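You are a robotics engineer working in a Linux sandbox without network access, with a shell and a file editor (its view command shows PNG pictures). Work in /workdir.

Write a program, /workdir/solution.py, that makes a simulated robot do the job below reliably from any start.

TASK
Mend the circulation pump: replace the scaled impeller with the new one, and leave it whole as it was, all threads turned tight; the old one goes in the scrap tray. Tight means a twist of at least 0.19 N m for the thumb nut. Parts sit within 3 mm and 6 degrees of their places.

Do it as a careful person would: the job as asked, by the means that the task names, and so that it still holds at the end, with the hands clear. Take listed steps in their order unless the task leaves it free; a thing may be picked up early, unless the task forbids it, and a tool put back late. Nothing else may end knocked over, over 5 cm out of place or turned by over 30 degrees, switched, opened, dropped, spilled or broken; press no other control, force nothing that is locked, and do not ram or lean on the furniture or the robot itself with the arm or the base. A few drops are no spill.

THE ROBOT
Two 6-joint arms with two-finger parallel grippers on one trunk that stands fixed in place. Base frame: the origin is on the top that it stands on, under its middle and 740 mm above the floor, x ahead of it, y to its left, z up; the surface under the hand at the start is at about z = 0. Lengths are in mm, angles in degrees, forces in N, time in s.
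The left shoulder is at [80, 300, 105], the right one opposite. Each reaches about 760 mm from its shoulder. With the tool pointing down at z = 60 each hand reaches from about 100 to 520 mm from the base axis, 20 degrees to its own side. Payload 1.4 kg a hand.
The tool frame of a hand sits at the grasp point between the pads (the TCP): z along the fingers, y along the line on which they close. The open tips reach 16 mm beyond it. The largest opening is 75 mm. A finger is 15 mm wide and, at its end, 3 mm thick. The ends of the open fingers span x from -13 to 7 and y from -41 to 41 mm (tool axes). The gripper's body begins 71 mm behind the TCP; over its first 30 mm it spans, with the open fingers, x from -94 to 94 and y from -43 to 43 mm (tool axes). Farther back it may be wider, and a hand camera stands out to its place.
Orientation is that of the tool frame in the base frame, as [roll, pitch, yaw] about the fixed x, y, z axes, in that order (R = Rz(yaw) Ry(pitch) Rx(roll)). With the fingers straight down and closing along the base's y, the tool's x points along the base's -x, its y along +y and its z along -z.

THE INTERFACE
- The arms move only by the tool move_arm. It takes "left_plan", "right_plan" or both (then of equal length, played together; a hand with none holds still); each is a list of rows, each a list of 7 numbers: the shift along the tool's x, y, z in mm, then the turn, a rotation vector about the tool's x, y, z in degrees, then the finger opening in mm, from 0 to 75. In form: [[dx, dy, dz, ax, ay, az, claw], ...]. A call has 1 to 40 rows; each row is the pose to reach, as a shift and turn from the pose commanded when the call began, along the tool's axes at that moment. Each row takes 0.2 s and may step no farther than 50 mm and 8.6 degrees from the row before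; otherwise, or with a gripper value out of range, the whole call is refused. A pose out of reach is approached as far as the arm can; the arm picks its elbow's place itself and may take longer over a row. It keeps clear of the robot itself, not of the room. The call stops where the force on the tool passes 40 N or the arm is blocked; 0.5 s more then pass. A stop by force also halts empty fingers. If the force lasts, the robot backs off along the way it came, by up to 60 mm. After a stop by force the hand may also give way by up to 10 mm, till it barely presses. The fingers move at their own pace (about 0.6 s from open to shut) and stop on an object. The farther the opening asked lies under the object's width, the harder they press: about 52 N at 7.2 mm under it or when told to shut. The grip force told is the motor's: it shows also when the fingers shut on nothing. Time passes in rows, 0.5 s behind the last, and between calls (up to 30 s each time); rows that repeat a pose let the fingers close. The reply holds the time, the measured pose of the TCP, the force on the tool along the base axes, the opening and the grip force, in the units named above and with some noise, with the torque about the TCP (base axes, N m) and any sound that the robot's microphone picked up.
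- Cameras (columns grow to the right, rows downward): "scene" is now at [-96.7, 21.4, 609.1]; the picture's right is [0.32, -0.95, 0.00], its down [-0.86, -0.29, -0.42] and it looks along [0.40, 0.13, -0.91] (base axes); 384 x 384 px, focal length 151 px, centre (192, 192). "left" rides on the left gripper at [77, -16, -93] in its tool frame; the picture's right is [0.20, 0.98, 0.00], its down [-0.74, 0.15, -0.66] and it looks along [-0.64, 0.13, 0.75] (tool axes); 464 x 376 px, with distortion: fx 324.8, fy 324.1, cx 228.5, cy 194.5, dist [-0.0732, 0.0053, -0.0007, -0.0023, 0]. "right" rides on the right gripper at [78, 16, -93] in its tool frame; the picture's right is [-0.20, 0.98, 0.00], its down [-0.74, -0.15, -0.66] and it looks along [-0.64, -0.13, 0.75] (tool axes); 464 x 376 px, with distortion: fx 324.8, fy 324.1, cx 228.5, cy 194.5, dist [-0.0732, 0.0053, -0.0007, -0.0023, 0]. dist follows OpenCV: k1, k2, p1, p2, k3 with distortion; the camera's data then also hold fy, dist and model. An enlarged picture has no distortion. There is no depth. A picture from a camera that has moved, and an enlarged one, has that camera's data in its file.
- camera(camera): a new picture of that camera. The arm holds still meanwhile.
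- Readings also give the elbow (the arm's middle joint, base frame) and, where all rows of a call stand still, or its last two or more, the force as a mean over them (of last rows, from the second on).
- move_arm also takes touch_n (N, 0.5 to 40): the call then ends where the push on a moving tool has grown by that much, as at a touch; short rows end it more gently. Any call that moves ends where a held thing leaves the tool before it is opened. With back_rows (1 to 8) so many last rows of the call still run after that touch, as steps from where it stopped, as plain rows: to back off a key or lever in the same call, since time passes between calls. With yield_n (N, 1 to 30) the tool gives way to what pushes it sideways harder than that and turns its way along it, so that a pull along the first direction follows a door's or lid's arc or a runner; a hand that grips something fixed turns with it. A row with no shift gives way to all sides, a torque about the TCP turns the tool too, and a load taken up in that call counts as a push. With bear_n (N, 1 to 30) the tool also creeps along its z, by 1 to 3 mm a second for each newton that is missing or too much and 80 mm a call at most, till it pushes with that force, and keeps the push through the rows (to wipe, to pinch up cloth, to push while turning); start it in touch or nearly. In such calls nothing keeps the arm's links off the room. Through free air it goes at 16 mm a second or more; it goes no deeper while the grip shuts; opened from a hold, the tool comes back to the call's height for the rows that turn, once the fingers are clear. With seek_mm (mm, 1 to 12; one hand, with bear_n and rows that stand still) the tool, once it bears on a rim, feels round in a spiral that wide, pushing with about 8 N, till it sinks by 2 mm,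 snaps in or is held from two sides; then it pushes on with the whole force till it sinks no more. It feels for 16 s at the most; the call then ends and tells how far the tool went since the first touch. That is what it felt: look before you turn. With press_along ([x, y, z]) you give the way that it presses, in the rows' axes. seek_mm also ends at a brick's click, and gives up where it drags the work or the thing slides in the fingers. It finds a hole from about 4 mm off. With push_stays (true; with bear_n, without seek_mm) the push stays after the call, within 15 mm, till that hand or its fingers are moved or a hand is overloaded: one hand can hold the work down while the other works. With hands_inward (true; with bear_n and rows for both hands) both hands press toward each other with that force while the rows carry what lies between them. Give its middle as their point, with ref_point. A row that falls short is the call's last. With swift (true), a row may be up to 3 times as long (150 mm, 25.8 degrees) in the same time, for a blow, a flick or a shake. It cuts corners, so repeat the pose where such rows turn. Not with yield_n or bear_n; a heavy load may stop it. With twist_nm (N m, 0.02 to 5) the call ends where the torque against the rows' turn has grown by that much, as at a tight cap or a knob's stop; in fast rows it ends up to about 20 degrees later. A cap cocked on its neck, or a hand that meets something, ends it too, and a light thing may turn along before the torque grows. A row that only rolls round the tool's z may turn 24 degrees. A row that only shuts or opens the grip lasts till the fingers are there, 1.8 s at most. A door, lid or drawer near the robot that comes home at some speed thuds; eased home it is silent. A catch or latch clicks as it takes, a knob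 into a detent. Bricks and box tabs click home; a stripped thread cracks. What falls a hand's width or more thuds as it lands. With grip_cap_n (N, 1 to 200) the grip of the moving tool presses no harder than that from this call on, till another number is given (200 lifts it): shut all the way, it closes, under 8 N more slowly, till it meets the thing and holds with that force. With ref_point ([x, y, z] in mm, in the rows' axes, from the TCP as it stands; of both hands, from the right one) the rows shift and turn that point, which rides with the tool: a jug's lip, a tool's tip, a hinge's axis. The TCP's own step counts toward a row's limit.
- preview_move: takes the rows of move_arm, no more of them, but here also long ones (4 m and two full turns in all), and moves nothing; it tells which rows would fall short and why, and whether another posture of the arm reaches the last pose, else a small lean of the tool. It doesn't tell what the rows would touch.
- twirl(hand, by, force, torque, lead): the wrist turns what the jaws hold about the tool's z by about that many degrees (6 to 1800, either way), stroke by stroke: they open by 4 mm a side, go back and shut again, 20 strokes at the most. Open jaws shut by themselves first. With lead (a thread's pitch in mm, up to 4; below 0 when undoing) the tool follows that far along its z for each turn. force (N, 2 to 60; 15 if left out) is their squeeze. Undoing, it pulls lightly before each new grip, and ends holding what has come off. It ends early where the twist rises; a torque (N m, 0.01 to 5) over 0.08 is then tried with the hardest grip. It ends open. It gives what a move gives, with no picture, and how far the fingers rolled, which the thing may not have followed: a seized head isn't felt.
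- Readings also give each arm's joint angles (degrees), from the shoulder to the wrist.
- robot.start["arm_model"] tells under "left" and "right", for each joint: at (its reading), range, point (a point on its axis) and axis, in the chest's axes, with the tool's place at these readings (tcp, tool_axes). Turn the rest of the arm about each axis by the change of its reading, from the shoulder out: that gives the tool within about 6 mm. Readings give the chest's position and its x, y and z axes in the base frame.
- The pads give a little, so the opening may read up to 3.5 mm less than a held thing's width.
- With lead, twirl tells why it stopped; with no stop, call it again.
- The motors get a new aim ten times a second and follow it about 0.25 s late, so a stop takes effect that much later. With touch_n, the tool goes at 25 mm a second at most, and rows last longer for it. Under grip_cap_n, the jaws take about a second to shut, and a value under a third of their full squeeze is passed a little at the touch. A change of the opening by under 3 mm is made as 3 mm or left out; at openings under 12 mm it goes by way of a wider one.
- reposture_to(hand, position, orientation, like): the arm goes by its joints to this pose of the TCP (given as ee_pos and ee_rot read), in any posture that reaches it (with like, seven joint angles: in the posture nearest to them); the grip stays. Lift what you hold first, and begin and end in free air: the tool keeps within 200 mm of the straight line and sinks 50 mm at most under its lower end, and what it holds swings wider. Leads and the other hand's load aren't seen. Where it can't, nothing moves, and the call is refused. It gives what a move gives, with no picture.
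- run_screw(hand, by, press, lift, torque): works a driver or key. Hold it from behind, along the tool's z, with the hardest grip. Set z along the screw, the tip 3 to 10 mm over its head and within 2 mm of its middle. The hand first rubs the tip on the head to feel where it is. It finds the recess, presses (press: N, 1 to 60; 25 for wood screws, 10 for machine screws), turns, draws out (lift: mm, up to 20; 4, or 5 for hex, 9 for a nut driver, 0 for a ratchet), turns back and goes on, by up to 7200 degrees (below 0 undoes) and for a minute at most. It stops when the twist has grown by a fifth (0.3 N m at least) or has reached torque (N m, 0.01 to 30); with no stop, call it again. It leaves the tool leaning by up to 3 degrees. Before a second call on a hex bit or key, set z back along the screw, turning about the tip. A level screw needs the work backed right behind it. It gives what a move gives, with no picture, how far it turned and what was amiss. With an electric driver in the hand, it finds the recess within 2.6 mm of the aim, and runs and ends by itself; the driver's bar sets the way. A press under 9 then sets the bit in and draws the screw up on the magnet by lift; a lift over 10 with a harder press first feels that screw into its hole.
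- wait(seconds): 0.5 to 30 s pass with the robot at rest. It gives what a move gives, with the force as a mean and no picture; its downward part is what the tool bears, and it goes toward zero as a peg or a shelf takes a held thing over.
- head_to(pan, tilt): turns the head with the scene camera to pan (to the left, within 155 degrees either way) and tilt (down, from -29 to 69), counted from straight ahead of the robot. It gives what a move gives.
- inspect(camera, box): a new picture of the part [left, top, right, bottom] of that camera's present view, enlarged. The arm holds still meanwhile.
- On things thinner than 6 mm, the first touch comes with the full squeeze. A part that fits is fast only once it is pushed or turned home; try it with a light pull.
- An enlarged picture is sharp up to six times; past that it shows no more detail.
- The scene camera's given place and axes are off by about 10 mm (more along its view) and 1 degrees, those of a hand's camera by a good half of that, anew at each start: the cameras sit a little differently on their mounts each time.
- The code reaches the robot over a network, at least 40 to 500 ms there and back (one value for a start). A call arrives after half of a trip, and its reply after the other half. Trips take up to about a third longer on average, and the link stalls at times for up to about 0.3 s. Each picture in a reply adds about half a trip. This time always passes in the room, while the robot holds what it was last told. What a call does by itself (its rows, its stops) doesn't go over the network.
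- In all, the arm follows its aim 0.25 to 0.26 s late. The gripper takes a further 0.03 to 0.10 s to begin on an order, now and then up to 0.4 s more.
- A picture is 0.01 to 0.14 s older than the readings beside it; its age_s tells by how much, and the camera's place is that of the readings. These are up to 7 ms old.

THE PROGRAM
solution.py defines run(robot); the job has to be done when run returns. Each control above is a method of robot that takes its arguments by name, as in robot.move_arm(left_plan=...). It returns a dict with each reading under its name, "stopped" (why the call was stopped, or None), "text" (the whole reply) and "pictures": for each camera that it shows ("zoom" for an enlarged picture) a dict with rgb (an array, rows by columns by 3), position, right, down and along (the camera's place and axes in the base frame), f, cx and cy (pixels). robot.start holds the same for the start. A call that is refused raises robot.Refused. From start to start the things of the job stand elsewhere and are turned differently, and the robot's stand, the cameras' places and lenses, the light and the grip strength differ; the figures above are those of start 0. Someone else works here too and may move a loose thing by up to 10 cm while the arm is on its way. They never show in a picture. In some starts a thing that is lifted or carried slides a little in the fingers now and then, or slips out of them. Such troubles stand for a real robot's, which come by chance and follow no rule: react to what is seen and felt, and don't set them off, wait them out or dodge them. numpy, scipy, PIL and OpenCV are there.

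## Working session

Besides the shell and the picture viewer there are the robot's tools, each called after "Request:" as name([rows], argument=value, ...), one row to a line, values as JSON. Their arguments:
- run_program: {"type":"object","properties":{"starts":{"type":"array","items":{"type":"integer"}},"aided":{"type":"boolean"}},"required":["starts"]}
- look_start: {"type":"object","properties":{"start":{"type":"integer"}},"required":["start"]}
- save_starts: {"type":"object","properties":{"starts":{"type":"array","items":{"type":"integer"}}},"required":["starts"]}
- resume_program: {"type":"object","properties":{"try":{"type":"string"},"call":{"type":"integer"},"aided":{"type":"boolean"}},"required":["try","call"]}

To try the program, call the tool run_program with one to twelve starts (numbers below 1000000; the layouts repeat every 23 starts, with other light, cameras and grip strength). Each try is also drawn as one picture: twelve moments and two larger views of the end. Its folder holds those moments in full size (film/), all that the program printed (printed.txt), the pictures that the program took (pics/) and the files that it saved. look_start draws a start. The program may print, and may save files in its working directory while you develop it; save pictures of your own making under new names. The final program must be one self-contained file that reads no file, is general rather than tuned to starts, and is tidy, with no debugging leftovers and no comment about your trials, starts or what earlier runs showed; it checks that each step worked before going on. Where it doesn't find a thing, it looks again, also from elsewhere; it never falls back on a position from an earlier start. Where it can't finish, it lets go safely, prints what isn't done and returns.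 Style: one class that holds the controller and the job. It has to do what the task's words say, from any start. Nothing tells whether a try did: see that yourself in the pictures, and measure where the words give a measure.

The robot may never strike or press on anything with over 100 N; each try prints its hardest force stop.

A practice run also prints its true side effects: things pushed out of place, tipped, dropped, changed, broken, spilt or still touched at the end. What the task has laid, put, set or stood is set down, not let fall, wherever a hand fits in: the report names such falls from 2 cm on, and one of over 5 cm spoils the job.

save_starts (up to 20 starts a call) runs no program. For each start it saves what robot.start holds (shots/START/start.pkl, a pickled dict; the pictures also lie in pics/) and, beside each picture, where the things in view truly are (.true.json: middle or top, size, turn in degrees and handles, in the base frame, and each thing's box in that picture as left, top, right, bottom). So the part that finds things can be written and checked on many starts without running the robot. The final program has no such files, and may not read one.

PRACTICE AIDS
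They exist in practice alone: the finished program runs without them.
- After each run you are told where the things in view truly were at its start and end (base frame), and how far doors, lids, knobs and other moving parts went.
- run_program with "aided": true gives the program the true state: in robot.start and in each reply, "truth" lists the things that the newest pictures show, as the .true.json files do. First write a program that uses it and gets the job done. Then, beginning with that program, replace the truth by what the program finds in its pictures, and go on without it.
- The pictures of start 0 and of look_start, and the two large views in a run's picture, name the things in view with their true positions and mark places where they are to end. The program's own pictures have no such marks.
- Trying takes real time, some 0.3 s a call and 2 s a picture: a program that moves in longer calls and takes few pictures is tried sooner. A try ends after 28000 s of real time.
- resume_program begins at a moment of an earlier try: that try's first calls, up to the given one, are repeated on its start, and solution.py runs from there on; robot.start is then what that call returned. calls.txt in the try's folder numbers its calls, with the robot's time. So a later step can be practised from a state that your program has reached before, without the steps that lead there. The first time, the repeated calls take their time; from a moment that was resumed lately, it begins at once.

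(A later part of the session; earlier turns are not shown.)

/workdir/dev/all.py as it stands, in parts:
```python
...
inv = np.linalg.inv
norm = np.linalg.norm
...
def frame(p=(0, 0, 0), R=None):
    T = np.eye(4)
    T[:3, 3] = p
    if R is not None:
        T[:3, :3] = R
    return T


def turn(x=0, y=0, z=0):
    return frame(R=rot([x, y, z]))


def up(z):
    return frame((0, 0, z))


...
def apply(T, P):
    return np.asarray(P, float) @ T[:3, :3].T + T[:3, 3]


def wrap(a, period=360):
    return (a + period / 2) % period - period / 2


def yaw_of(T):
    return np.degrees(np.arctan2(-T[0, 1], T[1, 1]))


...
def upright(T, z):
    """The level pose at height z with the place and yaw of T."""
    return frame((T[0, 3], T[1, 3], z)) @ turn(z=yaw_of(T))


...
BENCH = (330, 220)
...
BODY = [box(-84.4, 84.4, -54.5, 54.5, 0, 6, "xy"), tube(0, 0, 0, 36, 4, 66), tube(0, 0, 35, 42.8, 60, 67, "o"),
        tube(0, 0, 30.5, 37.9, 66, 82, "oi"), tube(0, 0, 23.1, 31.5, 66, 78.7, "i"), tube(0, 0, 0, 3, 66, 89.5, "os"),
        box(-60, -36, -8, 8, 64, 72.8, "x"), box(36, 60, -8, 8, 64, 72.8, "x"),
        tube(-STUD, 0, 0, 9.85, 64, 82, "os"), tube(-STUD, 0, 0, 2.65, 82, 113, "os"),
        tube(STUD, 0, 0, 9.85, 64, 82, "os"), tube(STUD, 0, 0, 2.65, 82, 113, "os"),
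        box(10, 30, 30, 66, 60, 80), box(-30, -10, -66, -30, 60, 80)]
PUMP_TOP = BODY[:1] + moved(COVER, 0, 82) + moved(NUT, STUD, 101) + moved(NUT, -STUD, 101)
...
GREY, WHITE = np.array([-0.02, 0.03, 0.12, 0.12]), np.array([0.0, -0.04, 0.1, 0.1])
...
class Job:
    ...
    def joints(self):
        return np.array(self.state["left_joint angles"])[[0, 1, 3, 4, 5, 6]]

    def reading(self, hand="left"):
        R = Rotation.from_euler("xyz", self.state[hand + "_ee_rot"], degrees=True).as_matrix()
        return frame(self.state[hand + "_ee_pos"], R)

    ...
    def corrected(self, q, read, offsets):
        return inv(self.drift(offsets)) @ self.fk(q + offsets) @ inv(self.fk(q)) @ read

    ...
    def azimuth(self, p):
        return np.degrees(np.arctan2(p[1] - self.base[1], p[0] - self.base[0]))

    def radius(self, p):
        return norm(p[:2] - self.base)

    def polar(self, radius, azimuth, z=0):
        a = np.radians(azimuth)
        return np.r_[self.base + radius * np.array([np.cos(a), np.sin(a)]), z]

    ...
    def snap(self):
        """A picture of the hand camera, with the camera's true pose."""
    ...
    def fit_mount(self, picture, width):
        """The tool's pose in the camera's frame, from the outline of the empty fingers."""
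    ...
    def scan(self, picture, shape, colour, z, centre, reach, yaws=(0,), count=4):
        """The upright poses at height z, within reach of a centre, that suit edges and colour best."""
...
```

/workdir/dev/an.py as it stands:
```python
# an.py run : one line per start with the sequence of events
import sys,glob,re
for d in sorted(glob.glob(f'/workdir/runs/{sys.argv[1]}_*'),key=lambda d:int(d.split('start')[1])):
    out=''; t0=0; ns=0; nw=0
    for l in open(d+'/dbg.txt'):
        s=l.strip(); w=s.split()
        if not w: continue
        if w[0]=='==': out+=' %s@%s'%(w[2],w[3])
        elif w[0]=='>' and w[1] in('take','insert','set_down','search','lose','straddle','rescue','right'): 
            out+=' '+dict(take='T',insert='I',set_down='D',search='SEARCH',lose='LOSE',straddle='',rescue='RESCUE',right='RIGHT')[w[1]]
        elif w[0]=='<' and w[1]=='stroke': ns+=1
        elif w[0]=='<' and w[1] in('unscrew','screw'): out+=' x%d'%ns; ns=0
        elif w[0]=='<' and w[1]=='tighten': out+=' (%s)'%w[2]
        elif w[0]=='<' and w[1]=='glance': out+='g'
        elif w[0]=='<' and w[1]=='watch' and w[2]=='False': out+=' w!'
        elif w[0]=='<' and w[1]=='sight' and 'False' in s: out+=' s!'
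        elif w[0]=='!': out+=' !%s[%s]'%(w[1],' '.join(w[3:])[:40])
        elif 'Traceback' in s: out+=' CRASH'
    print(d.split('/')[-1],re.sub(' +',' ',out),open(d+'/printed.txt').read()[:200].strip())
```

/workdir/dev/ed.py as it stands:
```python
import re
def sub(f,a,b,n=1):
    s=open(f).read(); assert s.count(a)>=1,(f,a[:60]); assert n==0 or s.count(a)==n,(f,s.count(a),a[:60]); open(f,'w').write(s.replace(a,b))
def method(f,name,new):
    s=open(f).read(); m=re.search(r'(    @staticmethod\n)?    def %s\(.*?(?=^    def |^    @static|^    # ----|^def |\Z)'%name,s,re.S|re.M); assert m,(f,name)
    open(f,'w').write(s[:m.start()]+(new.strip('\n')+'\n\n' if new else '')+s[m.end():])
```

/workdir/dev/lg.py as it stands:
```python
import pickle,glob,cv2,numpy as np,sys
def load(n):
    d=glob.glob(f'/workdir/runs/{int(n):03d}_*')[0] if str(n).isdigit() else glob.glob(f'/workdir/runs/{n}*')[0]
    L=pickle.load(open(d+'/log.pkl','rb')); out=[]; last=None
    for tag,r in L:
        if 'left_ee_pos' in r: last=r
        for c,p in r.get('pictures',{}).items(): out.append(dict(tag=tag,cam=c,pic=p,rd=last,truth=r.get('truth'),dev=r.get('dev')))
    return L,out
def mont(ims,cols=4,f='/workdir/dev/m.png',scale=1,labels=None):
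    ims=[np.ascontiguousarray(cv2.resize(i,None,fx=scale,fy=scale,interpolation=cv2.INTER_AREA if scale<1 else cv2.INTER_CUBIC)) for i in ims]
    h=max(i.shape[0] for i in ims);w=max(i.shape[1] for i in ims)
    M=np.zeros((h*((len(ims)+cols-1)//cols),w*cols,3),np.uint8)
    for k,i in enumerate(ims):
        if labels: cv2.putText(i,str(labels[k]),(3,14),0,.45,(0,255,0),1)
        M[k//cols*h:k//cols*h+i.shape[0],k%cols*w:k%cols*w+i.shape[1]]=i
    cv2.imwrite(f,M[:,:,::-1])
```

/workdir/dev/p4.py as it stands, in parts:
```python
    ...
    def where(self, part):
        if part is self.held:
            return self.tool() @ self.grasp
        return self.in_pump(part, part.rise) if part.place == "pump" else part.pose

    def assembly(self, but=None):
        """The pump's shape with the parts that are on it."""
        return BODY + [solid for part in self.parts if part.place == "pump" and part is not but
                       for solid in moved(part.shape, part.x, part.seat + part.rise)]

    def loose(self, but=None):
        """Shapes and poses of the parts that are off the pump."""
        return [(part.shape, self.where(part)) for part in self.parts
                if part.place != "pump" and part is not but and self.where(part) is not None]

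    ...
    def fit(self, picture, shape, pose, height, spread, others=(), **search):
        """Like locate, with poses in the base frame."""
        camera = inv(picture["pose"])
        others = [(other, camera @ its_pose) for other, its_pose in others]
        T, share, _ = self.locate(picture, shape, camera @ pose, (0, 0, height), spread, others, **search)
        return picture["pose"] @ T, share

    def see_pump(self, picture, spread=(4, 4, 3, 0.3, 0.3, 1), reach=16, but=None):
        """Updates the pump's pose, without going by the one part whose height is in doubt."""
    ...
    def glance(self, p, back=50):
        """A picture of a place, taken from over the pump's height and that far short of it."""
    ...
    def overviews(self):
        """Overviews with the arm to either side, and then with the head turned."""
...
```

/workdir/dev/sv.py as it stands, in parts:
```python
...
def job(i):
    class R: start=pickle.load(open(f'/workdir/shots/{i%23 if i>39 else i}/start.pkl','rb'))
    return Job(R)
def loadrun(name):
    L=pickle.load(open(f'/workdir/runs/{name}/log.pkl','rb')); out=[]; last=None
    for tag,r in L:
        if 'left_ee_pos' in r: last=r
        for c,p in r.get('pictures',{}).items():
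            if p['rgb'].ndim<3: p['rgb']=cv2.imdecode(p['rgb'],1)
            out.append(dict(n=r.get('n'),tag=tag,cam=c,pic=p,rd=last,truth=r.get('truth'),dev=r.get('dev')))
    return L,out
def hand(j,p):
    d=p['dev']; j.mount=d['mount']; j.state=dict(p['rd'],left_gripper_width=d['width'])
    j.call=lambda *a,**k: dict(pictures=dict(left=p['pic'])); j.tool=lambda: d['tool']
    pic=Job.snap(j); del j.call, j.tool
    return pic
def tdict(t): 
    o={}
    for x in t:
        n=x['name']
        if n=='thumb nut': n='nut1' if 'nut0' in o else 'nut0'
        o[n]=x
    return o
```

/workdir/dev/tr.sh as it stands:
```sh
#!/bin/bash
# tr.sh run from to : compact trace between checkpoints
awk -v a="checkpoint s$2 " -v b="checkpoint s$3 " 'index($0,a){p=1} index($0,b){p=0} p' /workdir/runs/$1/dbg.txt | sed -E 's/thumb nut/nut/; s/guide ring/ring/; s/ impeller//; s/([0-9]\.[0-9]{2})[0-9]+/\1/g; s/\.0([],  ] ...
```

```bash
cd /workdir/dev; export OMP_NUM_THREADS=1; python an.py 022 | cut -c1-420; echo; cat ../runs/022_start62/dbg.txt | cut -c1-200 | head -40; echo; ./tr.sh 022_start68 0 1 | cut -c1-200 | head -40
```

```text
022_start13  s0@0gg s1@27 x11 T D s2@117 x11 T D s3@203 T D s4@239 T D s5@269 Tg Dg s6@312 T I s7@379 T I s8@416 T I s9@465 T I !570[stopped in row 10 (left hand): the torqu] (True) x10 s10@586 T I !698[stopped in row 11 (left hand): the torqu] (True) x10 s11@714g 
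022_start52  s0@0gg s1@31 x16 T D s2@143 x11 T D s3@240 T D s4@275 T D s5@311 Tg Dg s6@353 T I s7@418 T I s8@458 T I s9@518 T I !634[stopped in row 8 (left hand): the torque] (True) x14 s10@650 T I (True) x10 s11@761g 
022_start53  s0@0gg s1@30 x11 T D s2@117 x11 T D s3@210 T D s4@248 T D s5@280 Tg Dg s6@326 T I s7@390 T I s8@427 T I s9@489 T I !590[stopped in row 11 (left hand): the torqu] (True) x10 s10@606 T I !706[stopped in row 10 (left hand): the torqu] (True) x10 s11@722g 
022_start55  s0@0gg s1@35 x11 T D s2@129 x11 T D !211[stopped in row 6 (left hand): the held t] LOSE SEARCHgg w! s3@219 T D s4@248 T D s5@278 Tg Dg s6@320 T I s7@385 T I s8@430 T I D T I s9@509 T I !609[stopped in row 11 (left hand): the torqu] (True) x10 s10@625 T Stopped: the thumb nut is out of the hand's reach. Not done: tightening a thumb nut, checking the scrap tray.
022_start57  s0@0gg s1@27 x11 T D s2@119 x16 T D s3@225 T D s4@261 T D !281[stopped in row 13 (left hand): the held ] LOSE SEARCHgg w! s5@290 Tg Dg s6@333 T s! SEARCHgg T I s7@412 T I s8@459 T I s9@531 T I !638[stopped in row 11 (left hand): the torqu] (True) x10 s10@654 T I !781[stopped in row 4 (left hand): the torque] (True) x15 s11@797g 
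022_start59  s0@0gg s1@27 x11 T D s2@120 x11 T D !200[stopped in row 14 (left hand): the held ] LOSE SEARCHgg w! s3@208 T D s4@243 T D s5@276 Tg Dg s6@323 T I s7@387 T I s8@424 T I s9@476 T T I !593[stopped in row 11 (left hand): the torqu] (True) x10 s10@609 T I !706[stopped in row 10 (left hand): the torqu] (True) x10 s11@723g 
022_start60  s0@0gg s1@27 x11 T D s2@116 x11 T D s3@209 T D s4@240 T D s5@268 Tg Dg s6@312 T I D T I s7@409 T I s8@450 T I s9@498 T I !600[stopped in row 9 (left hand): the torque] (True) x10 s10@617 T I !718[stopped in row 11 (left hand): the torqu] (True) x10 s11@734g 
022_start62  s0@0 !30[None ["left hand out of reach, approache] !31[None ["left hand out of reach, approache] !32[None ["left hand out of reach, approache]g Stopped: the pump is nowhere to be seen. Not done: finding the things, taking off a thumb nut, taking off a thumb nut, taking off the cover, taking off the guide ring, scrapping the old impeller, fitt
022_start64  s0@0gg s1@27 x11 T D s2@117 x11 T D s3@205 T D s4@237 T D s5@269 Tg Dg s6@313 T I s7@368 T T I s8@421 T I s9@471 T I !571[stopped in row 10 (left hand): the torqu] (True) x10 s10@587 T I !694[stopped in row 10 (left hand): the torqu] (True) x10 s11@710g 
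022_start65  s0@0gg s1@47 x11 T D s2@137 x11 T D s3@229 T D s4@266 T D s5@300 Tg Dg s6@347 T I I s7@526 T T I s8@571 T I s9@619 T I !722[stopped in row 11 (left hand): the torqu] (True) x10 s10@737 T I !840[stopped in row 11 (left hand): the torqu] (True) x10 s11@857g 
022_start66  s0@0gg s1@36 x21 T D s2@161 x11 T D s3@248 T D s4@283 T D s5@319 Tg Dg s6@367 T T I s7@482 T I s8@529 T I s9@585 T I !733[stopped in row 3 (left hand): the torque] (True) x20 s10@748 T I !883[stopped in row 11 (left hand): the torqu] (True) x10 s11@899g 
022_start68  s0@0ggggg s1@53 x11 T D s2@138 x11 T D s3@228 T D s4@262 T D s5@295 Tg Dg s6@332 T I D T I s7@459 T I s8@514 T I s9@557 T !572[stopped in row 4 (left hand): the held t] LOSE SEARCHgg w! T I !678[stopped in row 10 (left hand): the torqu] (True) x10 s10@694 T I !793[stopped in row 9 (left hand): the torque] (True) x10 s11@809g 

== checkpoint s0 0 0.0
> survey  call 0 t 0.0
   > find_pump  call 0 t 0.0
       scan [(0.26, [-58.0, -28.0], 64), (0.21, [276.0, 542.0], 172)]
       scan [(0.25, [-58.0, -28.0], 64), (0.23, [220.0, 410.0], 100)]
   ! 30 40.1 None ["left hand out of reach, approached as far as the arm can row 13 (row 13: the arm would meet the robot's body; short by 22.0 mm and 4.0 degrees)"]
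   ! 31 41.5 None ["left hand out of reach, approached as far as the arm can row 2 (row 2: the arm would meet the robot's body; short by 24.0 mm and 4.0 degrees)"]
   ! 32 42.9 None ["left hand out of reach, approached as far as the arm can row 2 (row 2: the arm would meet the robot's body; short by 24.0 mm and 4.0 degrees)"]
      < glance 30  r304 az-93 z160.4 s-0 t12 w75.0 F[0.4, 2.5, -2.4] 
       scan [(0.17, [-14.0, -12.0], 44), (0.14, [-56.0, -56.0], 48), (0.13, [-96.0, -96.0], 56)]
       fit 33 pump27 0.24 [16.7  8.1 -8.6 -0.4 -0.1  3.1]
       fit 33 pump27 0.19 [ -0.6 -23.2  10.3   0.4  -1.1  -0.1]
       fit 33 pump27 0.27 [-20.3   9.9  -4.2   0.2  -0.2  -4. ]
       scan [(0.21, [418.0, 592.0], 56), (0.21, [486.0, 636.0], 84)]
       scan [(0.23, [180.0, 344.0], 68), (0.22, [250.0, 586.0], 172)]

== checkpoint s0 0 0.0
> survey call 0 t 0.0
 > find_pump call 0 t 0.0
 scan [(0.36,[388,262],172),(0.24,[312,264],4)]
 < glance 30 r300 az-6 z159 s0 t12 w74.9 F[0.6,0.2,0.6] 
 scan [(0.27,[396,252],164),(0.12,[328,272],156),(0.11,[456,258],-168)]
 fit 11 pump27 0.33 [10.1 4.7 -7.8 0.4 -0.6 3.2]
 fit 11 pump27 0.31 [ -7.3 3.3 -12.9 1.4 0.6 3.5]
 fit 11 pump27 0.26 [ 3.2 -1.4 3.4 0.3 0.7 -2. ]
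 scan [(0.3,[490,320],28),(0.27,[388,258],168)]
 < glance 30 r400 az3 z158.5 s-0 t15 w74.9 F[-2.6,-0.8,-2.4] 
 scan [(0.05,[424,368],32),(0.05,[540,250],48),(0.02,[474,390],48)]
 fit 21 pump27 0.24 [ 0. 5.6 -20.7 -0.4 -0.9 -3.1]
 fit 21 pump27 0.33 [ -3.8 -32.9 11.7 -0.9 0.5 -2. ]
 fit 21 pump27 0.15 [ 2.5 9.8 11.6 0.9 -0. 0.2]
 < glance 30 r302 az-7 z157.9 s0 t12 w74.9 F[1.4,0.1,1.6] 
 scan [(0.27,[398,252],164),(0.12,[328,272],156),(0.11,[458,240],176)]
 fit 23 pump27 0.31 [19.4 7.7 -9. -1.2 -0.6 3.7]
 fit 23 pump27 0.27 [-6.3 6.6 22.4 1.6 0.4 2.4]
 fit 23 pump27 0.26 [-3.6 4.6 -9.9 0.4 -0.1 -4.2]
 scan [(0.38,[382,262],172),(0.27,[36,266],76)]
 < glance 30 r293 az-7 z158.5 s0 t12 w74.9 F[-3.1,1.7,-2.1] 
 scan [(0.27,[374,250],172),(0.15,[426,244],172),(0.12,[324,244],180)]
 fit 37 pump27 0.82 [ 0.4 -0.6 -0.8 -4.4 1. -2.2]
 < find_pump r293 az-7 z158.5 s0 t12 w74.9 F[-3.1,1.7,-2.1] 
 > calibrate call 37 t 50.5
 offsets [ 0. 0.02 0.05 1.07 -4.21 0.8 ] [369.9 245.59]
 fit 39 pump27 0.77 [ 0.7 -0.1 0. 0. -0.2 0. ]
 offsets [ 0. 0.03 0.04 0.97 -4.19 0.84] [369.7 245.64]
 fit 41 pump27 0.82 [ 0.4 -1.1 -0.3 -0.1 0. 0.1]
 offsets [-0. -0.07 0.14 0.98 -4.19 1.15] [369.67 246.18]
 fit 43 pump27 0.82 [ 0.4 -1.4 -0.1 -0.3 0.1 0.2]
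 offsets [ 0. -0.11 0.18 1.01 -4.32 0.52] [369.32 246.17]
 fit 45 pump27 0.83 [ 0.1 2. -0. 0.4 -0.2 -0.2]
 offsets [ 0. -0.17 0.24 0.96 -4.19 1.35] [369.63 246.45]
 fit 47 pump27 0.78 [-0.2 0.3 0.5 0.1 -0. -0.1]
 offsets [-0. -0.15 0.24 0.94 -4.18 1.42] [369.69 246.42]
 fit 49 pump27 0.78 [ 0.1 0.4 0.8 0.1 -0.2 -0.2]
 offsets [ 0. -0.18 0.3 0.9 -4.17 1.51] [369.72 246.45]
 fit 51 pump27 0.86 [ 0. -1.1 0.2 0.1 0.1 0.3]
```

```bash
cd /workdir/dev; cat lay.py | head -30; export OMP_NUM_THREADS=1; python - <<'E'
from sv import *
import json
for i in range(23):
    j=job(i)
    t=[]
    for f in glob.glob(f'/workdir/shots/{i}/pics/*.true.json')+glob.glob(f'/workdir/shots/{i}/*.true.json'):
        d=json.load(open(f)); t+= d if isinstance(d,list) else d.get('things',[])
    t=tdict(t)
    if i==0: print(list(t), t.get('pump cover'))
    c=t.get('pump cover')
    r=j.robot.start
    print(i, c and (np.round(c['centre']), round(j.radius(np.array(c['centre']))), round(j.azimuth(np.array(c['centre']))), c['yaw']), r['head pan, tilt'], np.round(r['pictures']['scene']['position']))
E
```

```text
import json,pickle,numpy as np
for s in range(40):
    d=pickle.load(open(f'shots/{s}/start.pkl','rb'))
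    T=json.load(open(f'shots/{s}/pics/000_scene.true.json'))['things']
    o=f'{s:2d} head{d["head pan, tilt"]} cam{d["pictures"]["scene"]["position"].round()} '
    o+='L'+str(np.round(d['left_ee_pos']).astype(int))+'R'+str(np.round(d['right_ee_pos']).astype(int))
    print(o)
    if s<23:
      print('    ',' | '.join(f"{t['name'][:9]} {[int(x) for x in t.get('centre',t.get('top'))]} {int(t['yaw'])}" for t in T if t['name']!='scrap'))
['pump motor', 'new impeller', 'pump cover', 'nut0', 'nut1', 'scrap', 'parts tray', 'leaflet', 'scrap tray'] {'name': 'pump cover', 'centre': [290.0, 207.0, 105.0], 'size': [156.0, 76.0, 47.0], 'yaw': -136.0, 'tilt': 0, 'foot_top_z': [82.0, 129.0]}
0 (array([290., 207., 105.]), 248, -22, -136.0) [18.7, 65.2] [-97.  21. 609.]
1 (array([373., 121., 105.]), 360, -30, -115.0) [7.4, 57.5] [-83.  10. 619.]
2 (array([279.,  88., 105.]), 305, -44, -139.0) [12.4, 66.8] [-97.  14. 607.]
3 (array([389., 251., 105.]), 333, -8, 167.0) [19.2, 56.8] [-86.  26. 620.]
4 (array([293., 278., 105.]), 234, -5, -136.0) [24.5, 62.5] [-96.  29. 612.]
5 (array([330., 181., 105.]), 295, -24, -166.0) [21.9, 61.5] [-93.  27. 614.]
6 (array([422., 145., 105.]), 394, -23, -121.0) [11.6, 56.3] [-82.  16. 620.]
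7 (array([282., 264., 105.]), 225, -9, -74.0) [30.5, 56.9] [-93.  40. 620.]
8 (array([297., 206., 105.]), 255, -22, -161.0) [25.9, 61.7] [-95.  31. 613.]
9 (array([276., 114., 105.]), 285, -41, -101.0) [11.7, 60.1] [-88.  15. 615.]
10 (array([344., 275., 105.]), 285, -5, -144.0) [23.2, 56.8] [-88.  31. 620.]
11 (array([408., 129., 105.]), 388, -26, -95.0) [11.8, 63.0] [-92.  14. 612.]
12 (array([334., 166., 105.]), 305, -26, -92.0) [11.7, 58.8] [-86.  15. 617.]
13 (array([405., 165., 105.]), 370, -21, -120.0) [20.6, 55.6] [-85.  28. 621.]
14 (array([370., 336., 105.]), 312, 7, -177.0) [27.8, 58.7] [-93.  35. 617.]
15 (array([328.,  84., 105.]), 344, -39, -121.0) [9.8, 54.1] [-79.  14. 624.]
16 (array([216., 406., 105.]), 189, 34, -79.0) [47.2, 60.0] [-110.   54.  616.]
17 (array([258., 303., 105.]), 198, 1, -113.0) [17.3, 65.6] [-97.  20. 609.]
18 (array([347., 155., 105.]), 322, -27, -170.0) [9.0, 58.3] [-84.  12. 618.]
19 (array([345., 253., 105.]), 289, -9, -136.0) [28.1, 58.4] [-93.  36. 618.]
20 (array([410., 119., 105.]), 394, -27, -179.0) [13.3, 58.4] [-86.  18. 618.]
21 (array([386., 163., 105.]), 353, -23, -126.0) [6.1, 56.5] [-82.   8. 620.]
22 (array([370., 245., 105.]), 315, -10, 172.0) [12.1, 52.2] [-78.  18. 626.]
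```

```bash
cd /workdir/dev; export OMP_NUM_THREADS=1; python - <<'E'
from sv import *
import json
for i in range(23):
    j=job(i)
    t=tdict(json.load(open(f'/workdir/shots/{i}/pics/000_scene.true.json'))['things'])
    l=t.get('leaflet')
    if l:
        T=frame((*l['centre'][:2],0))@turn(z=l['yaw'])
        out=[]
        for z in (0,130,260):
            P=apply(T,[(x,0.577*z-107,0) for x in np.linspace(-215,215,40)])
            k=np.argmin([j.radius(p) for p in P]); out.append((round(j.radius(P[k])),round(j.azimuth(P[k]))))
        print(i,np.round(l['centre']),l['yaw'],out)
print(j.limits)
E
```

```text
0 [520. -95. 133.] -135.0 [(497, -45), (572, -45), (647, -45)]
1 [ 499. -105.  133.] -133.0 [(490, -43), (565, -43), (640, -43)]
2 [520. -95. 133.] -135.0 [(498, -45), (573, -45), (648, -45)]
3 [555.  11. 133.] -135.0 [(447, -45), (522, -45), (597, -45)]
4 [520. -25. 133.] -135.0 [(448, -45), (523, -45), (598, -45)]
5 [520. -25. 133.] -135.0 [(448, -45), (523, -45), (598, -45)]
6 [555. -60. 133.] -135.0 [(498, -45), (573, -45), (648, -45)]
7 [485. 300. 133.] -90.0 [(318, 1), (393, 1), (468, 1)]
8 [520. -25. 133.] -135.0 [(448, -45), (523, -45), (598, -45)]
9 [635.  50. 133.] -90.0 [(469, -4), (544, -4), (619, -3)]
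10 [555.  11. 133.] -135.0 [(447, -45), (522, -45), (597, -45)]
11 [555. -60. 133.] -135.0 [(498, -45), (573, -45), (648, -45)]
12 [ 501. -110.  133.] -134.0 [(495, -45), (570, -45), (645, -44)]
13 [555. -60. 133.] -135.0 [(498, -45), (573, -45), (648, -45)]
14 [575. -21. 133.] -139.0 [(473, -49), (548, -49), (623, -49)]
15 [635.  50. 133.] -90.0 [(469, -4), (544, -4), (619, -3)]
16 [485. 350. 133.] -90.0 [(318, 0), (393, 0), (468, 0)]
17 [520. -25. 133.] -135.0 [(448, -45), (523, -45), (598, -45)]
18 [555. -60. 133.] -135.0 [(498, -45), (573, -45), (648, -45)]
19 [555.  11. 133.] -135.0 [(447, -45), (522, -45), (597, -45)]
20 [560. -59. 133.] -134.0 [(502, -45), (577, -44), (652, -44)]
21 [590. -25. 133.] -135.0 [(497, -45), (572, -45), (647, -45)]
22 [626.  12. 133.] -135.0 [(497, -45), (572, -45), (647, -45)]
[[-148.  173.]
 [ -88.  118.]
 [   2.  175.]
 [ -88.   88.]
 [   2.  178.]
 [-118.  118.]]
```

```bash
cd /workdir/dev; export OMP_NUM_THREADS=1; python - <<'E'
from ed import *
method('p4.py','find_pump','''
    def pump_guesses(self, pictures):
        """Places where the pump may stand: those that overviews suggest, then all over the hand's range."""
        fitted = 0
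        for picture in self.overviews():
            pictures.append(picture)
            if fitted < 0.75:
                mount, share, _ = self.fit_mount(self.snap(), 75)
                if share > fitted:
                    self.mount, fitted = mount, share
            for score, pose in self.scan(picture, PUMP_TOP, GREY, 0, BENCH, 480, range(0, 180, 4)) if fitted > 0.5 else ():
                if score > (0.33 if len(pictures) == 1 else 0.22) and pose[0, 3] > 120 and 130 < self.radius(pose[:3, 3]) < 480:
                    yield pose[:3, 3]
        for radius, azimuth in product((250, 370), (-20, 10, 40, -50, 70)) if fitted > 0.5 else ():
            yield self.polar(radius, azimuth)

    def confirm_pump(self, picture, p):
        """Looks for the pump around a place in a hand picture, allowing for a wrist that isn't as it reads."""
        guesses = []
        for pitch, roll in product((0, -4, 4, -8, 8), (0, -4, 4)):
            offsets = np.array([0.0, 0, 0, pitch, roll, 0])
            view = dict(picture, pose=self.corrected(self.joints(), self.reading(), offsets) @ inv(self.mount))
            guesses.append((*self.scan(view, PUMP_TOP, GREY, 0, p, 130, range(0, 180, 4), 1)[0], view, offsets))
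        for _, self.pump, view, self.offsets in sorted(guesses, key=lambda guess: -guess[0])[:4]:
            if self.see_pump(view, (12, 12, 12, 3, 3, 3), 40):
                return True
        self.offsets = np.zeros(6)
        return False

    def find_pump(self):
        """Finds the pump and ends with the hand over it. Returns the overviews taken."""
        pictures = []
        for p in self.pump_guesses(pictures):
            for _ in range(2):
                self.pump = frame(p)
                if not self.confirm_pump(self.glance(p, max(30, self.radius(p) - 300)), p):
                    break
                if norm(self.pump[:2, 3] - p[:2]) < 60:
                    return pictures
                p = self.pump[:3, 3]
        raise RuntimeError("the pump is nowhere to be seen")
''')
E
cat > t15.py <<'E'
from sv import *
import time,os
runs=sys.argv[1:]
for r in runs:
  for d in sorted(glob.glob(f'/workdir/runs/{r}*')):
    name=d.split('/')[-1]; st=int(name.split('start')[1])
    L,P=loadrun(name)
    hs=[p for p in P if p['cam']=='left' and p['dev'] and p['dev'].get('pump') is not None]
    tr=None
    for p in P:
        if p['truth'] and 'pump cover' in tdict(p['truth']): tr=tdict(p['truth'])['pump cover']; break
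    class R: start=L[0][1]
    j=Job(R)
    for p in hs[:1]:
        pic=hand(j,p); j.offsets=np.zeros(6)
        g=p['dev']['pump'][:3,3]*[1,1,0]; j.pump=frame(g)
        sc=[]; sh=[]
        j.scan=lambda *a,**k:(sc.append(f:=Job.scan(j,*a,**k)),f)[1]
        j.fit=lambda *a,**k:(sh.append(f:=Job.fit(j,*a,**k)),f)[1]
        t=time.time(); ok=j.confirm_pump(pic,g)
        print(name,p['n'],ok,'off',j.offsets[3:5],'score0 %.2f best %.2f'%(sc[0][0][0],max(s[0][0] for s in sc)),[round(s[1],2) for s in sh],'err',(apply(j.pump,(0,0,105))-tr['centre']).round(),round(wrap(yaw_of(j.pump)-tr['yaw'],180)),'%.1fs'%(time.time()-t),flush=True)
E
(python t15.py 022 021 > a.txt &  python t15.py 019 020 > b.txt; wait); cat a.txt b.txt
```

```text
022_start13 11 True off [ 8. -4.] score0 0.27 best 0.29 [np.float64(0.81)] err [-4. -4. 10.] -2 8.4s
022_start52 12 True off [0. 0.] score0 0.28 best 0.28 [np.float64(0.73)] err [ 1.  3. -2.] -5 8.5s
022_start53 14 True off [-4.  4.] score0 0.29 best 0.31 [np.float64(0.47)] err [6. 1. 4.] 25 8.5s
022_start55 19 True off [0. 0.] score0 0.24 best 0.25 [np.float64(0.3), np.float64(0.51)] err [ 0. -7.  3.] 23 9.2s
022_start57 11 True off [4. 0.] score0 0.26 best 0.29 [np.float64(0.28), np.float64(0.26), np.float64(0.69)] err [ 2. -2.  4.] -1 9.8s
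022_start59 11 True off [ 4. -4.] score0 0.26 best 0.28 [np.float64(0.77)] err [ -1. -11.  10.] -2 8.8s
022_start60 11 True off [-4.  4.] score0 0.27 best 0.27 [np.float64(0.79)] err [4. 5. 2.] 3 8.6s
022_start62 33 False off [0. 0.] score0 0.18 best 0.20 [np.float64(0.24), np.float64(0.16), np.float64(0.16), np.float64(0.17)] err [-282. -428.    0.] -45 10.3s
022_start64 11 True off [ 0. -4.] score0 0.31 best 0.33 [np.float64(0.83)] err [-3. -5.  3.] -1 8.9s
022_start65 31 True off [ 0. -4.] score0 0.25 best 0.29 [np.float64(0.76)] err [ 2. -8.  4.] -1 9.0s
022_start66 19 True off [-4.  0.] score0 0.26 best 0.36 [np.float64(0.78)] err [ 3. -2. -1.] -1 8.4s
022_start68 11 True off [ 0. -4.] score0 0.27 best 0.30 [np.float64(0.81)] err [1. 0. 1.] -3 8.0s
021_start13 11 True off [ 8. -4.] score0 0.26 best 0.29 [np.float64(0.3), np.float64(0.3), np.float64(0.8)] err [-4. -4. 10.] -2 8.9s
021_start4 11 True off [0. 0.] score0 0.31 best 0.31 [np.float64(0.63)] err [ 3.  1. -2.] -1 8.3s
019_start1 11 True off [-8.  0.] score0 0.28 best 0.34 [np.float64(0.7)] err [  1. -13.   1.] 2 8.6s
019_start10 11 True off [-4.  0.] score0 0.31 best 0.37 [np.float64(0.81)] err [ 1. -2. -2.] -3 8.5s
019_start11 11 True off [4. 0.] score0 0.34 best 0.35 [np.float64(0.23), np.float64(0.74)] err [ 0. -0.  4.] -1 9.3s
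019_start12 11 True off [0. 0.] score0 0.37 best 0.37 [np.float64(0.72)] err [-2. -4. -0.] -1 9.0s
019_start16 14 True off [0. 4.] score0 0.31 best 0.33 [np.float64(0.8)] err [4. 7. 2.] 0 8.8s
019_start2 11 True off [-8.  0.] score0 0.26 best 0.29 [np.float64(0.68)] err [ -1. -16.  -2.] 0 8.8s
019_start22 11 True off [ 0. -4.] score0 0.37 best 0.41 [np.float64(0.78)] err [ 2. -1. -0.] -3 8.8s
019_start3 11 True off [ 0. -4.] score0 0.36 best 0.37 [np.float64(0.67)] err [-11.  -9.  -1.] -2 9.0s
019_start4 11 True off [4. 4.] score0 0.37 best 0.38 [np.float64(0.63)] err [-1.  8.  2.] -1 8.8s
019_start5 13 True off [0. 4.] score0 0.29 best 0.36 [np.float64(0.74)] err [4. 1. 1.] 1 9.2s
019_start6 13 False off [0. 0.] score0 0.28 best 0.30 [np.float64(0.27), np.float64(0.23), np.float64(0.3), np.float64(0.26)] err [84. -3.  0.] -75 10.3s
019_start8 11 True off [0. 4.] score0 0.35 best 0.37 [np.float64(0.77)] err [ 6. -3.  0.] 2 8.2s
020_start13 14 True off [8. 0.] score0 0.27 best 0.30 [np.float64(0.77)] err [-1.  1.  7.] -1 7.9s
020_start15 13 True off [0. 0.] score0 0.35 best 0.35 [np.float64(0.56)] err [  3. -12.   2.] 1 8.2s
020_start17 11 True off [4. 4.] score0 0.34 best 0.35 [np.float64(0.77)] err [-0.  3.  3.] 1 8.7s
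020_start21 13 True off [-8.  0.] score0 0.24 best 0.27 [np.float64(0.27), np.float64(0.64)] err [  4. -16.   2.] -1 9.1s
020_start3 11 True off [ 0. -4.] score0 0.36 best 0.38 [np.float64(0.66)] err [-11. -10.  -1.] -3 8.6s
020_start5 13 True off [0. 4.] score0 0.29 best 0.38 [np.float64(0.73)] err [4. 1. 1.] 1 8.6s
```

```bash
cd /workdir/dev; export OMP_NUM_THREADS=1; python - <<'E'
from sv import *
ims=[]
for name in ('022_start53','022_start55','019_start6','022_start52'):
    L,P=loadrun(name)
    p=[p for p in P if p['cam']=='left' and p['dev'] and p['dev'].get('pump') is not None][0]
    ims.append(p['pic']['rgb'])
cv2.imwrite('m.png',np.vstack([np.hstack(ims[:2]),np.hstack(ims[2:])])[...,::-1])
E
```

```text
(no output)
```

View /workdir/dev/m.png

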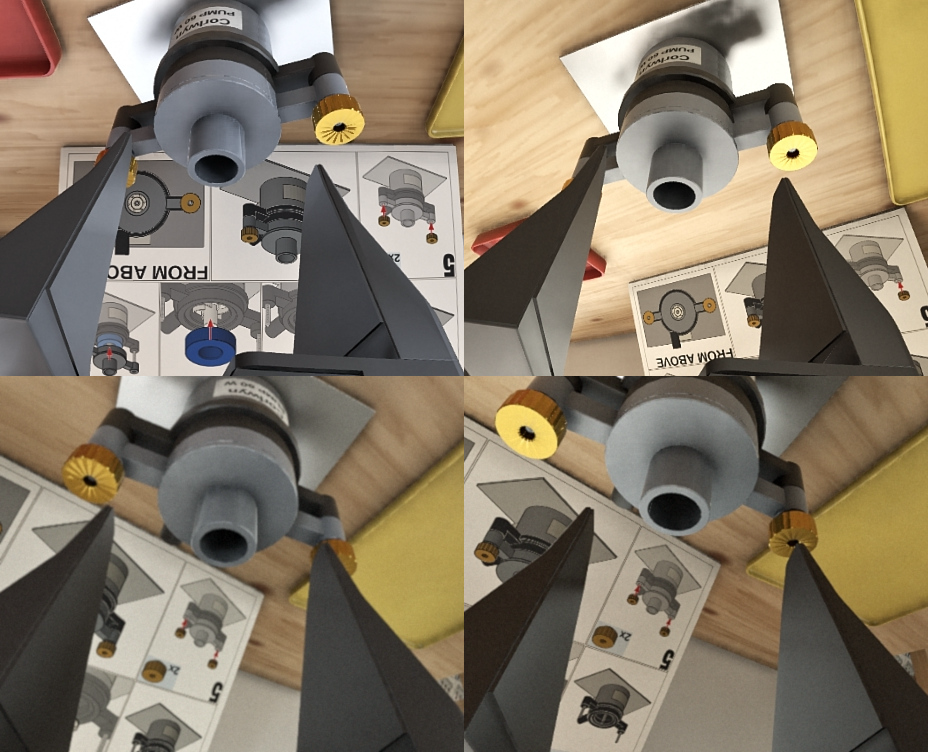

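```bash
cd /workdir/dev; export OMP_NUM_THREADS=1; python - <<'E'
from ed import *
method('p4.py','see_pump','''
    def fit_pump(self, picture, pose, spread, reach, but=None):
        """The pump's pose near an expected one, without going by the one part whose height is in doubt."""
        centre = pose @ up(90)
        others = self.loose() + ([(but.shape, self.where(but))] if but else [])
        return self.fit(picture, self.assembly(but), upright(centre, centre[2, 3]) @ up(-90), 90, spread, others, reach=reach,
                        depths=np.arange(-spread[2], spread[2] + 1, 3), yaws=(0,) if reach < 30 else (-3, 0, 3))

    def see_pump(self, picture, spread=(4, 4, 3, 0.3, 0.3, 1), reach=16, but=None):
        T, share = self.fit_pump(picture, self.pump, spread, reach, but)
        if share > 0.45:
            self.pump = T
        return share > 0.45

    def scan_pump(self, picture, pose, reach, count):
        shape = [solid for solid in self.assembly() if solid[6] > 70 or solid is BODY[0]]
        return self.scan(picture, shape, GREY, 0, pose[:3, 3], reach, yaw_of(pose) + np.arange(-20, 21, 4), count)
''')
method('p4.py','rescan_pump','''
    def rescan_pump(self, picture, reach=130):
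        """Finds the pump in a picture where it may be well off its known place."""
        fits = [self.fit_pump(picture, pose, (12, 12, 12, 3, 3, 3), 40) for _, pose in self.scan_pump(picture, self.pump, reach, 3)]
        T, share = max(fits, key=lambda fit: fit[1])
        if share > 0.5:
            self.pump = T
        return share > 0.5
''')
method('p4.py','pump_guesses','''
    def pump_guesses(self, pictures):
        """Places where the pump may stand, with its likely yaws: from overviews, then all over the hand's range."""
        fitted = 0
        for picture in self.overviews():
            pictures.append(picture)
            if fitted < 0.75:
                mount, share, _ = self.fit_mount(self.snap(), 75)
                if share > fitted:
                    self.mount, fitted = mount, share
            for score, pose in self.scan(picture, PUMP_TOP, GREY, 0, BENCH, 480, range(0, 180, 4)) if fitted > 0.5 else ():
                if score > (0.33 if len(pictures) == 1 else 0.22) and pose[0, 3] > 120 and 130 < self.radius(pose[:3, 3]) < 480:
                    yield pose[:3, 3], [yaw_of(pose)]
        for radius, azimuth in product((250, 370), (-20, 10, 40, -50, 70)) if fitted > 0.5 else ():
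            yield self.polar(radius, azimuth), range(0, 180, 36)
''')
method('p4.py','confirm_pump','''
    def confirm_pump(self, p, yaws):
        """Looks for the pump around a place with the hand camera, allowing for a wrist that isn't as it reads."""
        self.pump = frame(p)
        picture = self.glance(p, max(45, self.radius(p) - 300))
        fits = []
        for yaw in yaws:
            guesses = []
            for pitch, roll in product((0, -4, 4, -8, 8), (0, -4, 4)):
                offsets = np.array([0.0, 0, 0, pitch, roll, 0])
                view = dict(picture, pose=self.corrected(self.joints(), self.reading(), offsets) @ inv(self.mount))
                guesses.append((*self.scan_pump(view, frame(p) @ turn(z=yaw), 130, 1)[0], view, offsets))
            guesses.sort(key=lambda guess: -guess[0])
            fits += [(*self.fit_pump(view, pose, (12, 12, 12, 3, 3, 3), 40), offsets) for _, pose, view, offsets in guesses[:6]]
        T, share, offsets = max(fits, key=lambda fit: fit[1])
        if share > 0.55:
            self.pump, self.offsets = T, offsets
        return share > 0.55
''')
method('p4.py','find_pump','''
    def find_pump(self):
        """Finds the pump and ends with the hand over it. Returns the overviews taken."""
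        pictures = []
        for p, yaws in self.pump_guesses(pictures):
            if self.confirm_pump(p, yaws):
                if norm(self.pump[:2, 3] - p[:2]) < 60 or self.confirm_pump(self.pump[:3, 3] * [1, 1, 0], [yaw_of(self.pump)]):
                    return pictures
        raise RuntimeError("the pump is nowhere to be seen")
''')
E
cat > t15.py <<'E'
from sv import *
import time,os
runs=sys.argv[2:]; mode=sys.argv[1]
rng=np.random.default_rng(0)
for r in runs:
  for d in sorted(glob.glob(f'/workdir/runs/{r}*')):
    name=d.split('/')[-1]; st=int(name.split('start')[1])
    L,P=loadrun(name)
    hs=[p for p in P if p['cam']=='left' and p['dev'] and p['dev'].get('pump') is not None]
    tr=None
    for p in P:
        if p['truth'] and 'pump cover' in tdict(p['truth']): tr=tdict(p['truth'])['pump cover']; break
    class R: start=L[0][1]
    j=Job(R)
    for p in hs[:1]:
        pic=hand(j,p); j.offsets=np.zeros(6)
        g=p['dev']['pump'][:3,3]*[1,1,0]; j.pump=frame(g)
        sc=[]; sh=[]
        j.glance=lambda *a:pic
        j.scan=lambda *a,**k:(sc.append(f:=Job.scan(j,*a,**k)),f)[1]
        j.fit=lambda *a,**k:(sh.append(f:=Job.fit(j,*a,**k)),f)[1]
        t=time.time(); ok=j.confirm_pump(g,[yaw_of(p['dev']['pump'])] if mode=='hint' else range(0,180,36))
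        print(name,p['n'],ok,'off',j.offsets[3:5],'score0 %.2f best %.2f'%(sc[0][0][0],max(s[0][0] for s in sc)),np.array([s[1] for s in sh]).reshape(-1,6).max(1) if mode!='hint' else np.array([s[1] for s in sh]),'err',(apply(j.pump,(0,0,105))-tr['centre']).round(),round(wrap(yaw_of(j.pump)-tr['yaw'],180)),'%.1fs'%(time.time()-t),flush=True)
E
(python t15.py hint 022 021 > a.txt &  python t15.py hint 019 020 > b.txt; wait); cat a.txt b.txt
```

```text
022_start13 11 True off [4. 0.] score0 0.25 best 0.29 [0.81 0.81 0.81 0.43 0.81 0.81] err [ 5. -8. 10.] -1 8.4s
022_start52 12 True off [-4.  0.] score0 0.26 best 0.26 [0.73 0.73 0.39 0.74 0.73 0.43] err [ 4. -5.  2.] -5 8.3s
022_start53 14 False off [0. 0.] score0 0.22 best 0.24 [0.37 0.42 0.35 0.34 0.32 0.4 ] err [-4. -2.  0.] 74 8.2s
022_start55 19 True off [4. 0.] score0 0.22 best 0.23 [0.83 0.33 0.4  0.83 0.43 0.43] err [1. 7. 1.] 2 8.2s
022_start57 11 True off [4. 0.] score0 0.23 best 0.25 [0.69 0.69 0.68 0.69 0.37 0.28] err [ 2. -2.  4.] -1 7.8s
022_start59 11 True off [ 8. -4.] score0 0.23 best 0.24 [0.77 0.77 0.77 0.32 0.76 0.77] err [-5. -3.  9.] -2 7.7s
022_start60 11 True off [ 0. -4.] score0 0.23 best 0.25 [0.42 0.81 0.79 0.39 0.39 0.81] err [ 4. -7.  1.] 1 7.1s
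022_start62 33 False off [0. 0.] score0 0.17 best 0.17 [0.22 0.23 0.26 0.24 0.24 0.19] err [-274. -434.    0.] 79 7.5s
022_start64 11 True off [0. 4.] score0 0.28 best 0.28 [0.83 0.84 0.46 0.83 0.83 0.38] err [10.  2. -0.] 0 8.5s
022_start65 31 True off [4. 0.] score0 0.23 best 0.26 [0.75 0.77 0.76 0.47 0.77 0.4 ] err [0. 0. 1.] 0 8.3s
022_start66 19 True off [ 0. -4.] score0 0.25 best 0.28 [0.78 0.78 0.32 0.78 0.44 0.46] err [-8.  5. -6.] -2 8.5s
022_start68 11 True off [ 4. -4.] score0 0.26 best 0.27 [0.8  0.32 0.52 0.57 0.81 0.34] err [-4.  2. -1.] -3 8.1s
021_start13 11 True off [8. 4.] score0 0.25 best 0.28 [0.8  0.8  0.8  0.8  0.43 0.68] err [6. 3. 7.] -1 8.4s
021_start4 11 True off [-4.  0.] score0 0.27 best 0.28 [0.36 0.63 0.63 0.51 0.65 0.65] err [ 7. -1.  2.] -1 8.3s
019_start1 11 True off [-4.  0.] score0 0.27 best 0.29 [0.69 0.7  0.69 0.39 0.69 0.67] err [-0. -1. -2.] 2 8.5s
019_start10 11 True off [-4. -4.] score0 0.28 best 0.31 [0.81 0.8  0.37 0.81 0.47 0.37] err [ 1. -7.  0.] -3 8.5s
019_start11 11 True off [0. 4.] score0 0.30 best 0.31 [0.74 0.74 0.74 0.72 0.74 0.73] err [10. -6.  4.] -1 8.7s
019_start12 11 True off [0. 0.] score0 0.31 best 0.31 [0.72 0.72 0.71 0.7  0.55 0.72] err [-2. -4. -0.] -1 8.8s
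019_start16 14 True off [4. 0.] score0 0.25 best 0.26 [0.39 0.81 0.79 0.39 0.8  0.8 ] err [-5.  2.  6.] 0 7.8s
019_start2 11 True off [-4.  4.] score0 0.22 best 0.24 [0.68 0.49 0.68 0.68 0.51 0.69] err [10. -2. -2.] 0 7.7s
019_start22 11 True off [0. 0.] score0 0.32 best 0.37 [0.78 0.82 0.45 0.78 0.39 0.55] err [5. 3. 1.] -3 8.0s
019_start3 11 True off [0. 0.] score0 0.31 best 0.33 [0.66 0.68 0.43 0.41 0.34 0.42] err [ 2.  1. -1.] -2 9.0s
019_start4 11 True off [0. 4.] score0 0.30 best 0.32 [0.63 0.74 0.75 0.68 0.38 0.76] err [4. 5. 0.] -1 8.5s
019_start5 13 True off [-4.  4.] score0 0.29 best 0.32 [0.74 0.41 0.74 0.75 0.34 0.74] err [ 6. -8.  0.] 1 8.5s
019_start6 13 True off [0. 0.] score0 0.24 best 0.25 [0.62 0.64 0.36 0.61 0.39 0.63] err [ 1.  1. -1.] -5 8.4s
019_start8 11 True off [ 0. -4.] score0 0.30 best 0.31 [0.77 0.77 0.77 0.78 0.77 0.43] err [ -4. -10.   3.] 2 8.7s
020_start13 14 True off [ 4. -4.] score0 0.26 best 0.28 [0.77 0.78 0.37 0.48 0.78 0.78] err [ -1. -10.  11.] -2 8.3s
020_start15 13 True off [4. 0.] score0 0.30 best 0.30 [0.56 0.56 0.73 0.37 0.53 0.39] err [3. 1. 2.] 1 8.6s
020_start17 11 True off [4. 0.] score0 0.27 best 0.29 [0.76 0.77 0.76 0.44 0.37 0.55] err [-1. -1.  2.] 1 8.4s
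020_start21 13 True off [-4.  0.] score0 0.23 best 0.24 [0.72 0.72 0.64 0.72 0.72 0.38] err [ 2. -7. -0.] 0 8.1s
020_start3 11 True off [0. 0.] score0 0.31 best 0.33 [0.66 0.66 0.41 0.39 0.63 0.42] err [ 2.  0. -1.] -2 8.7s
020_start5 13 True off [-4.  4.] score0 0.30 best 0.34 [0.73 0.73 0.41 0.74 0.73 0.69] err [ 6. -8.  0.] 1 8.5s
```

```bash
cd /workdir/dev; export OMP_NUM_THREADS=1; grep -m6 -A0 'scan\|fit' ../runs/022_start53/dbg.txt | cut -c1-200; python - <<'E'
from sv import *
name='022_start53'
L,P=loadrun(name)
p=[p for p in P if p['cam']=='left' and p['dev'] and p['dev'].get('pump') is not None][0]
class R: start=L[0][1]
j=Job(R); pic=hand(j,p); g=p['dev']['pump']
print(g[:2,3],yaw_of(g),tdict(P[0]['truth'])['pump cover'])
for pitch, roll in product((0, -4, 4, -8, 8), (0, -4, 4)):
    offsets = np.array([0.0, 0, 0, pitch, roll, 0])
    view = dict(pic, pose=j.corrected(j.joints(), j.reading(), offsets) @ inv(j.mount))
    print(pitch,roll,[(round(s,2),T[:2,3].round().tolist(),round(yaw_of(T))) for s,T in j.scan_pump(view,g,130,3)])
E
```

```text
       scan [(0.36, [278.0, 262.0], 104), (0.32, [444.0, 352.0], 76)]
--
       scan [(0.22, [286.0, 264.0], 100), (0.18, [340.0, 304.0], 104), (0.15, [346.0, 206.0], 124)]
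       fit 14 pump27 0.48 [-3.7  4.2  0.2  1.1  2.   0.8]
--
       fit 16 pump27 0.57 [ 1.2  0.8 -0.3 -0.  -0.2  5.2]
--
       fit 18 pump27 0.65 [ 1.9  0.5 -0.2 -0.3  0.1  4. ]
--
       fit 20 pump27 0.82 [ 0.   1.6 -0.5 -0.  -0.4  3.2]
[278. 262.] 104.0 {'name': 'pump cover', 'centre': [282.0, 264.0, 105.0], 'size': [156.0, 76.0, 47.0], 'yaw': -74.0, 'tilt': 0, 'foot_top_z': [82.0, 129.0]}
0 0 [(0.22, [304.0, 270.0], 116), (0.18, [392.0, 226.0], 116), (0.18, [336.0, 350.0], 112)]
0 -4 [(0.23, [286.0, 258.0], 104), (0.17, [336.0, 296.0], 108), (0.17, [346.0, 202.0], 124)]
0 4 [(0.23, [304.0, 276.0], 112), (0.2, [346.0, 312.0], 100), (0.19, [400.0, 234.0], 120)]
-4 0 [(0.23, [292.0, 264.0], 100), (0.18, [356.0, 304.0], 100), (0.18, [362.0, 254.0], 108)]
-4 -4 [(0.23, [294.0, 258.0], 104), (0.2, [366.0, 244.0], 108), (0.18, [352.0, 296.0], 104)]
-4 4 [(0.22, [310.0, 276.0], 112), (0.17, [260.0, 262.0], 84), (0.17, [360.0, 314.0], 100)]
4 0 [(0.22, [280.0, 262.0], 112), (0.2, [406.0, 224.0], 108), (0.19, [324.0, 306.0], 104)]
4 -4 [(0.23, [280.0, 258.0], 104), (0.19, [406.0, 224.0], 124), (0.18, [324.0, 304.0], 100)]
4 4 [(0.21, [286.0, 272.0], 104), (0.19, [326.0, 312.0], 104), (0.18, [408.0, 236.0], 120)]
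-8 0 [(0.21, [302.0, 266.0], 100), (0.19, [352.0, 262.0], 104), (0.17, [342.0, 326.0], 84)]
-8 -4 [(0.22, [294.0, 258.0], 96), (0.21, [344.0, 254.0], 108), (0.18, [394.0, 246.0], 92)]
-8 4 [(0.22, [296.0, 266.0], 108), (0.2, [348.0, 270.0], 104), (0.16, [374.0, 326.0], 96)]
8 0 [(0.24, [290.0, 270.0], 116), (0.2, [320.0, 312.0], 96), (0.18, [400.0, 230.0], 124)]
8 -4 [(0.24, [276.0, 258.0], 104), (0.21, [318.0, 304.0], 100), (0.18, [404.0, 222.0], 124)]
8 4 [(0.22, [274.0, 266.0], 120), (0.2, [318.0, 314.0], 100), (0.18, [376.0, 234.0], 124)]
```

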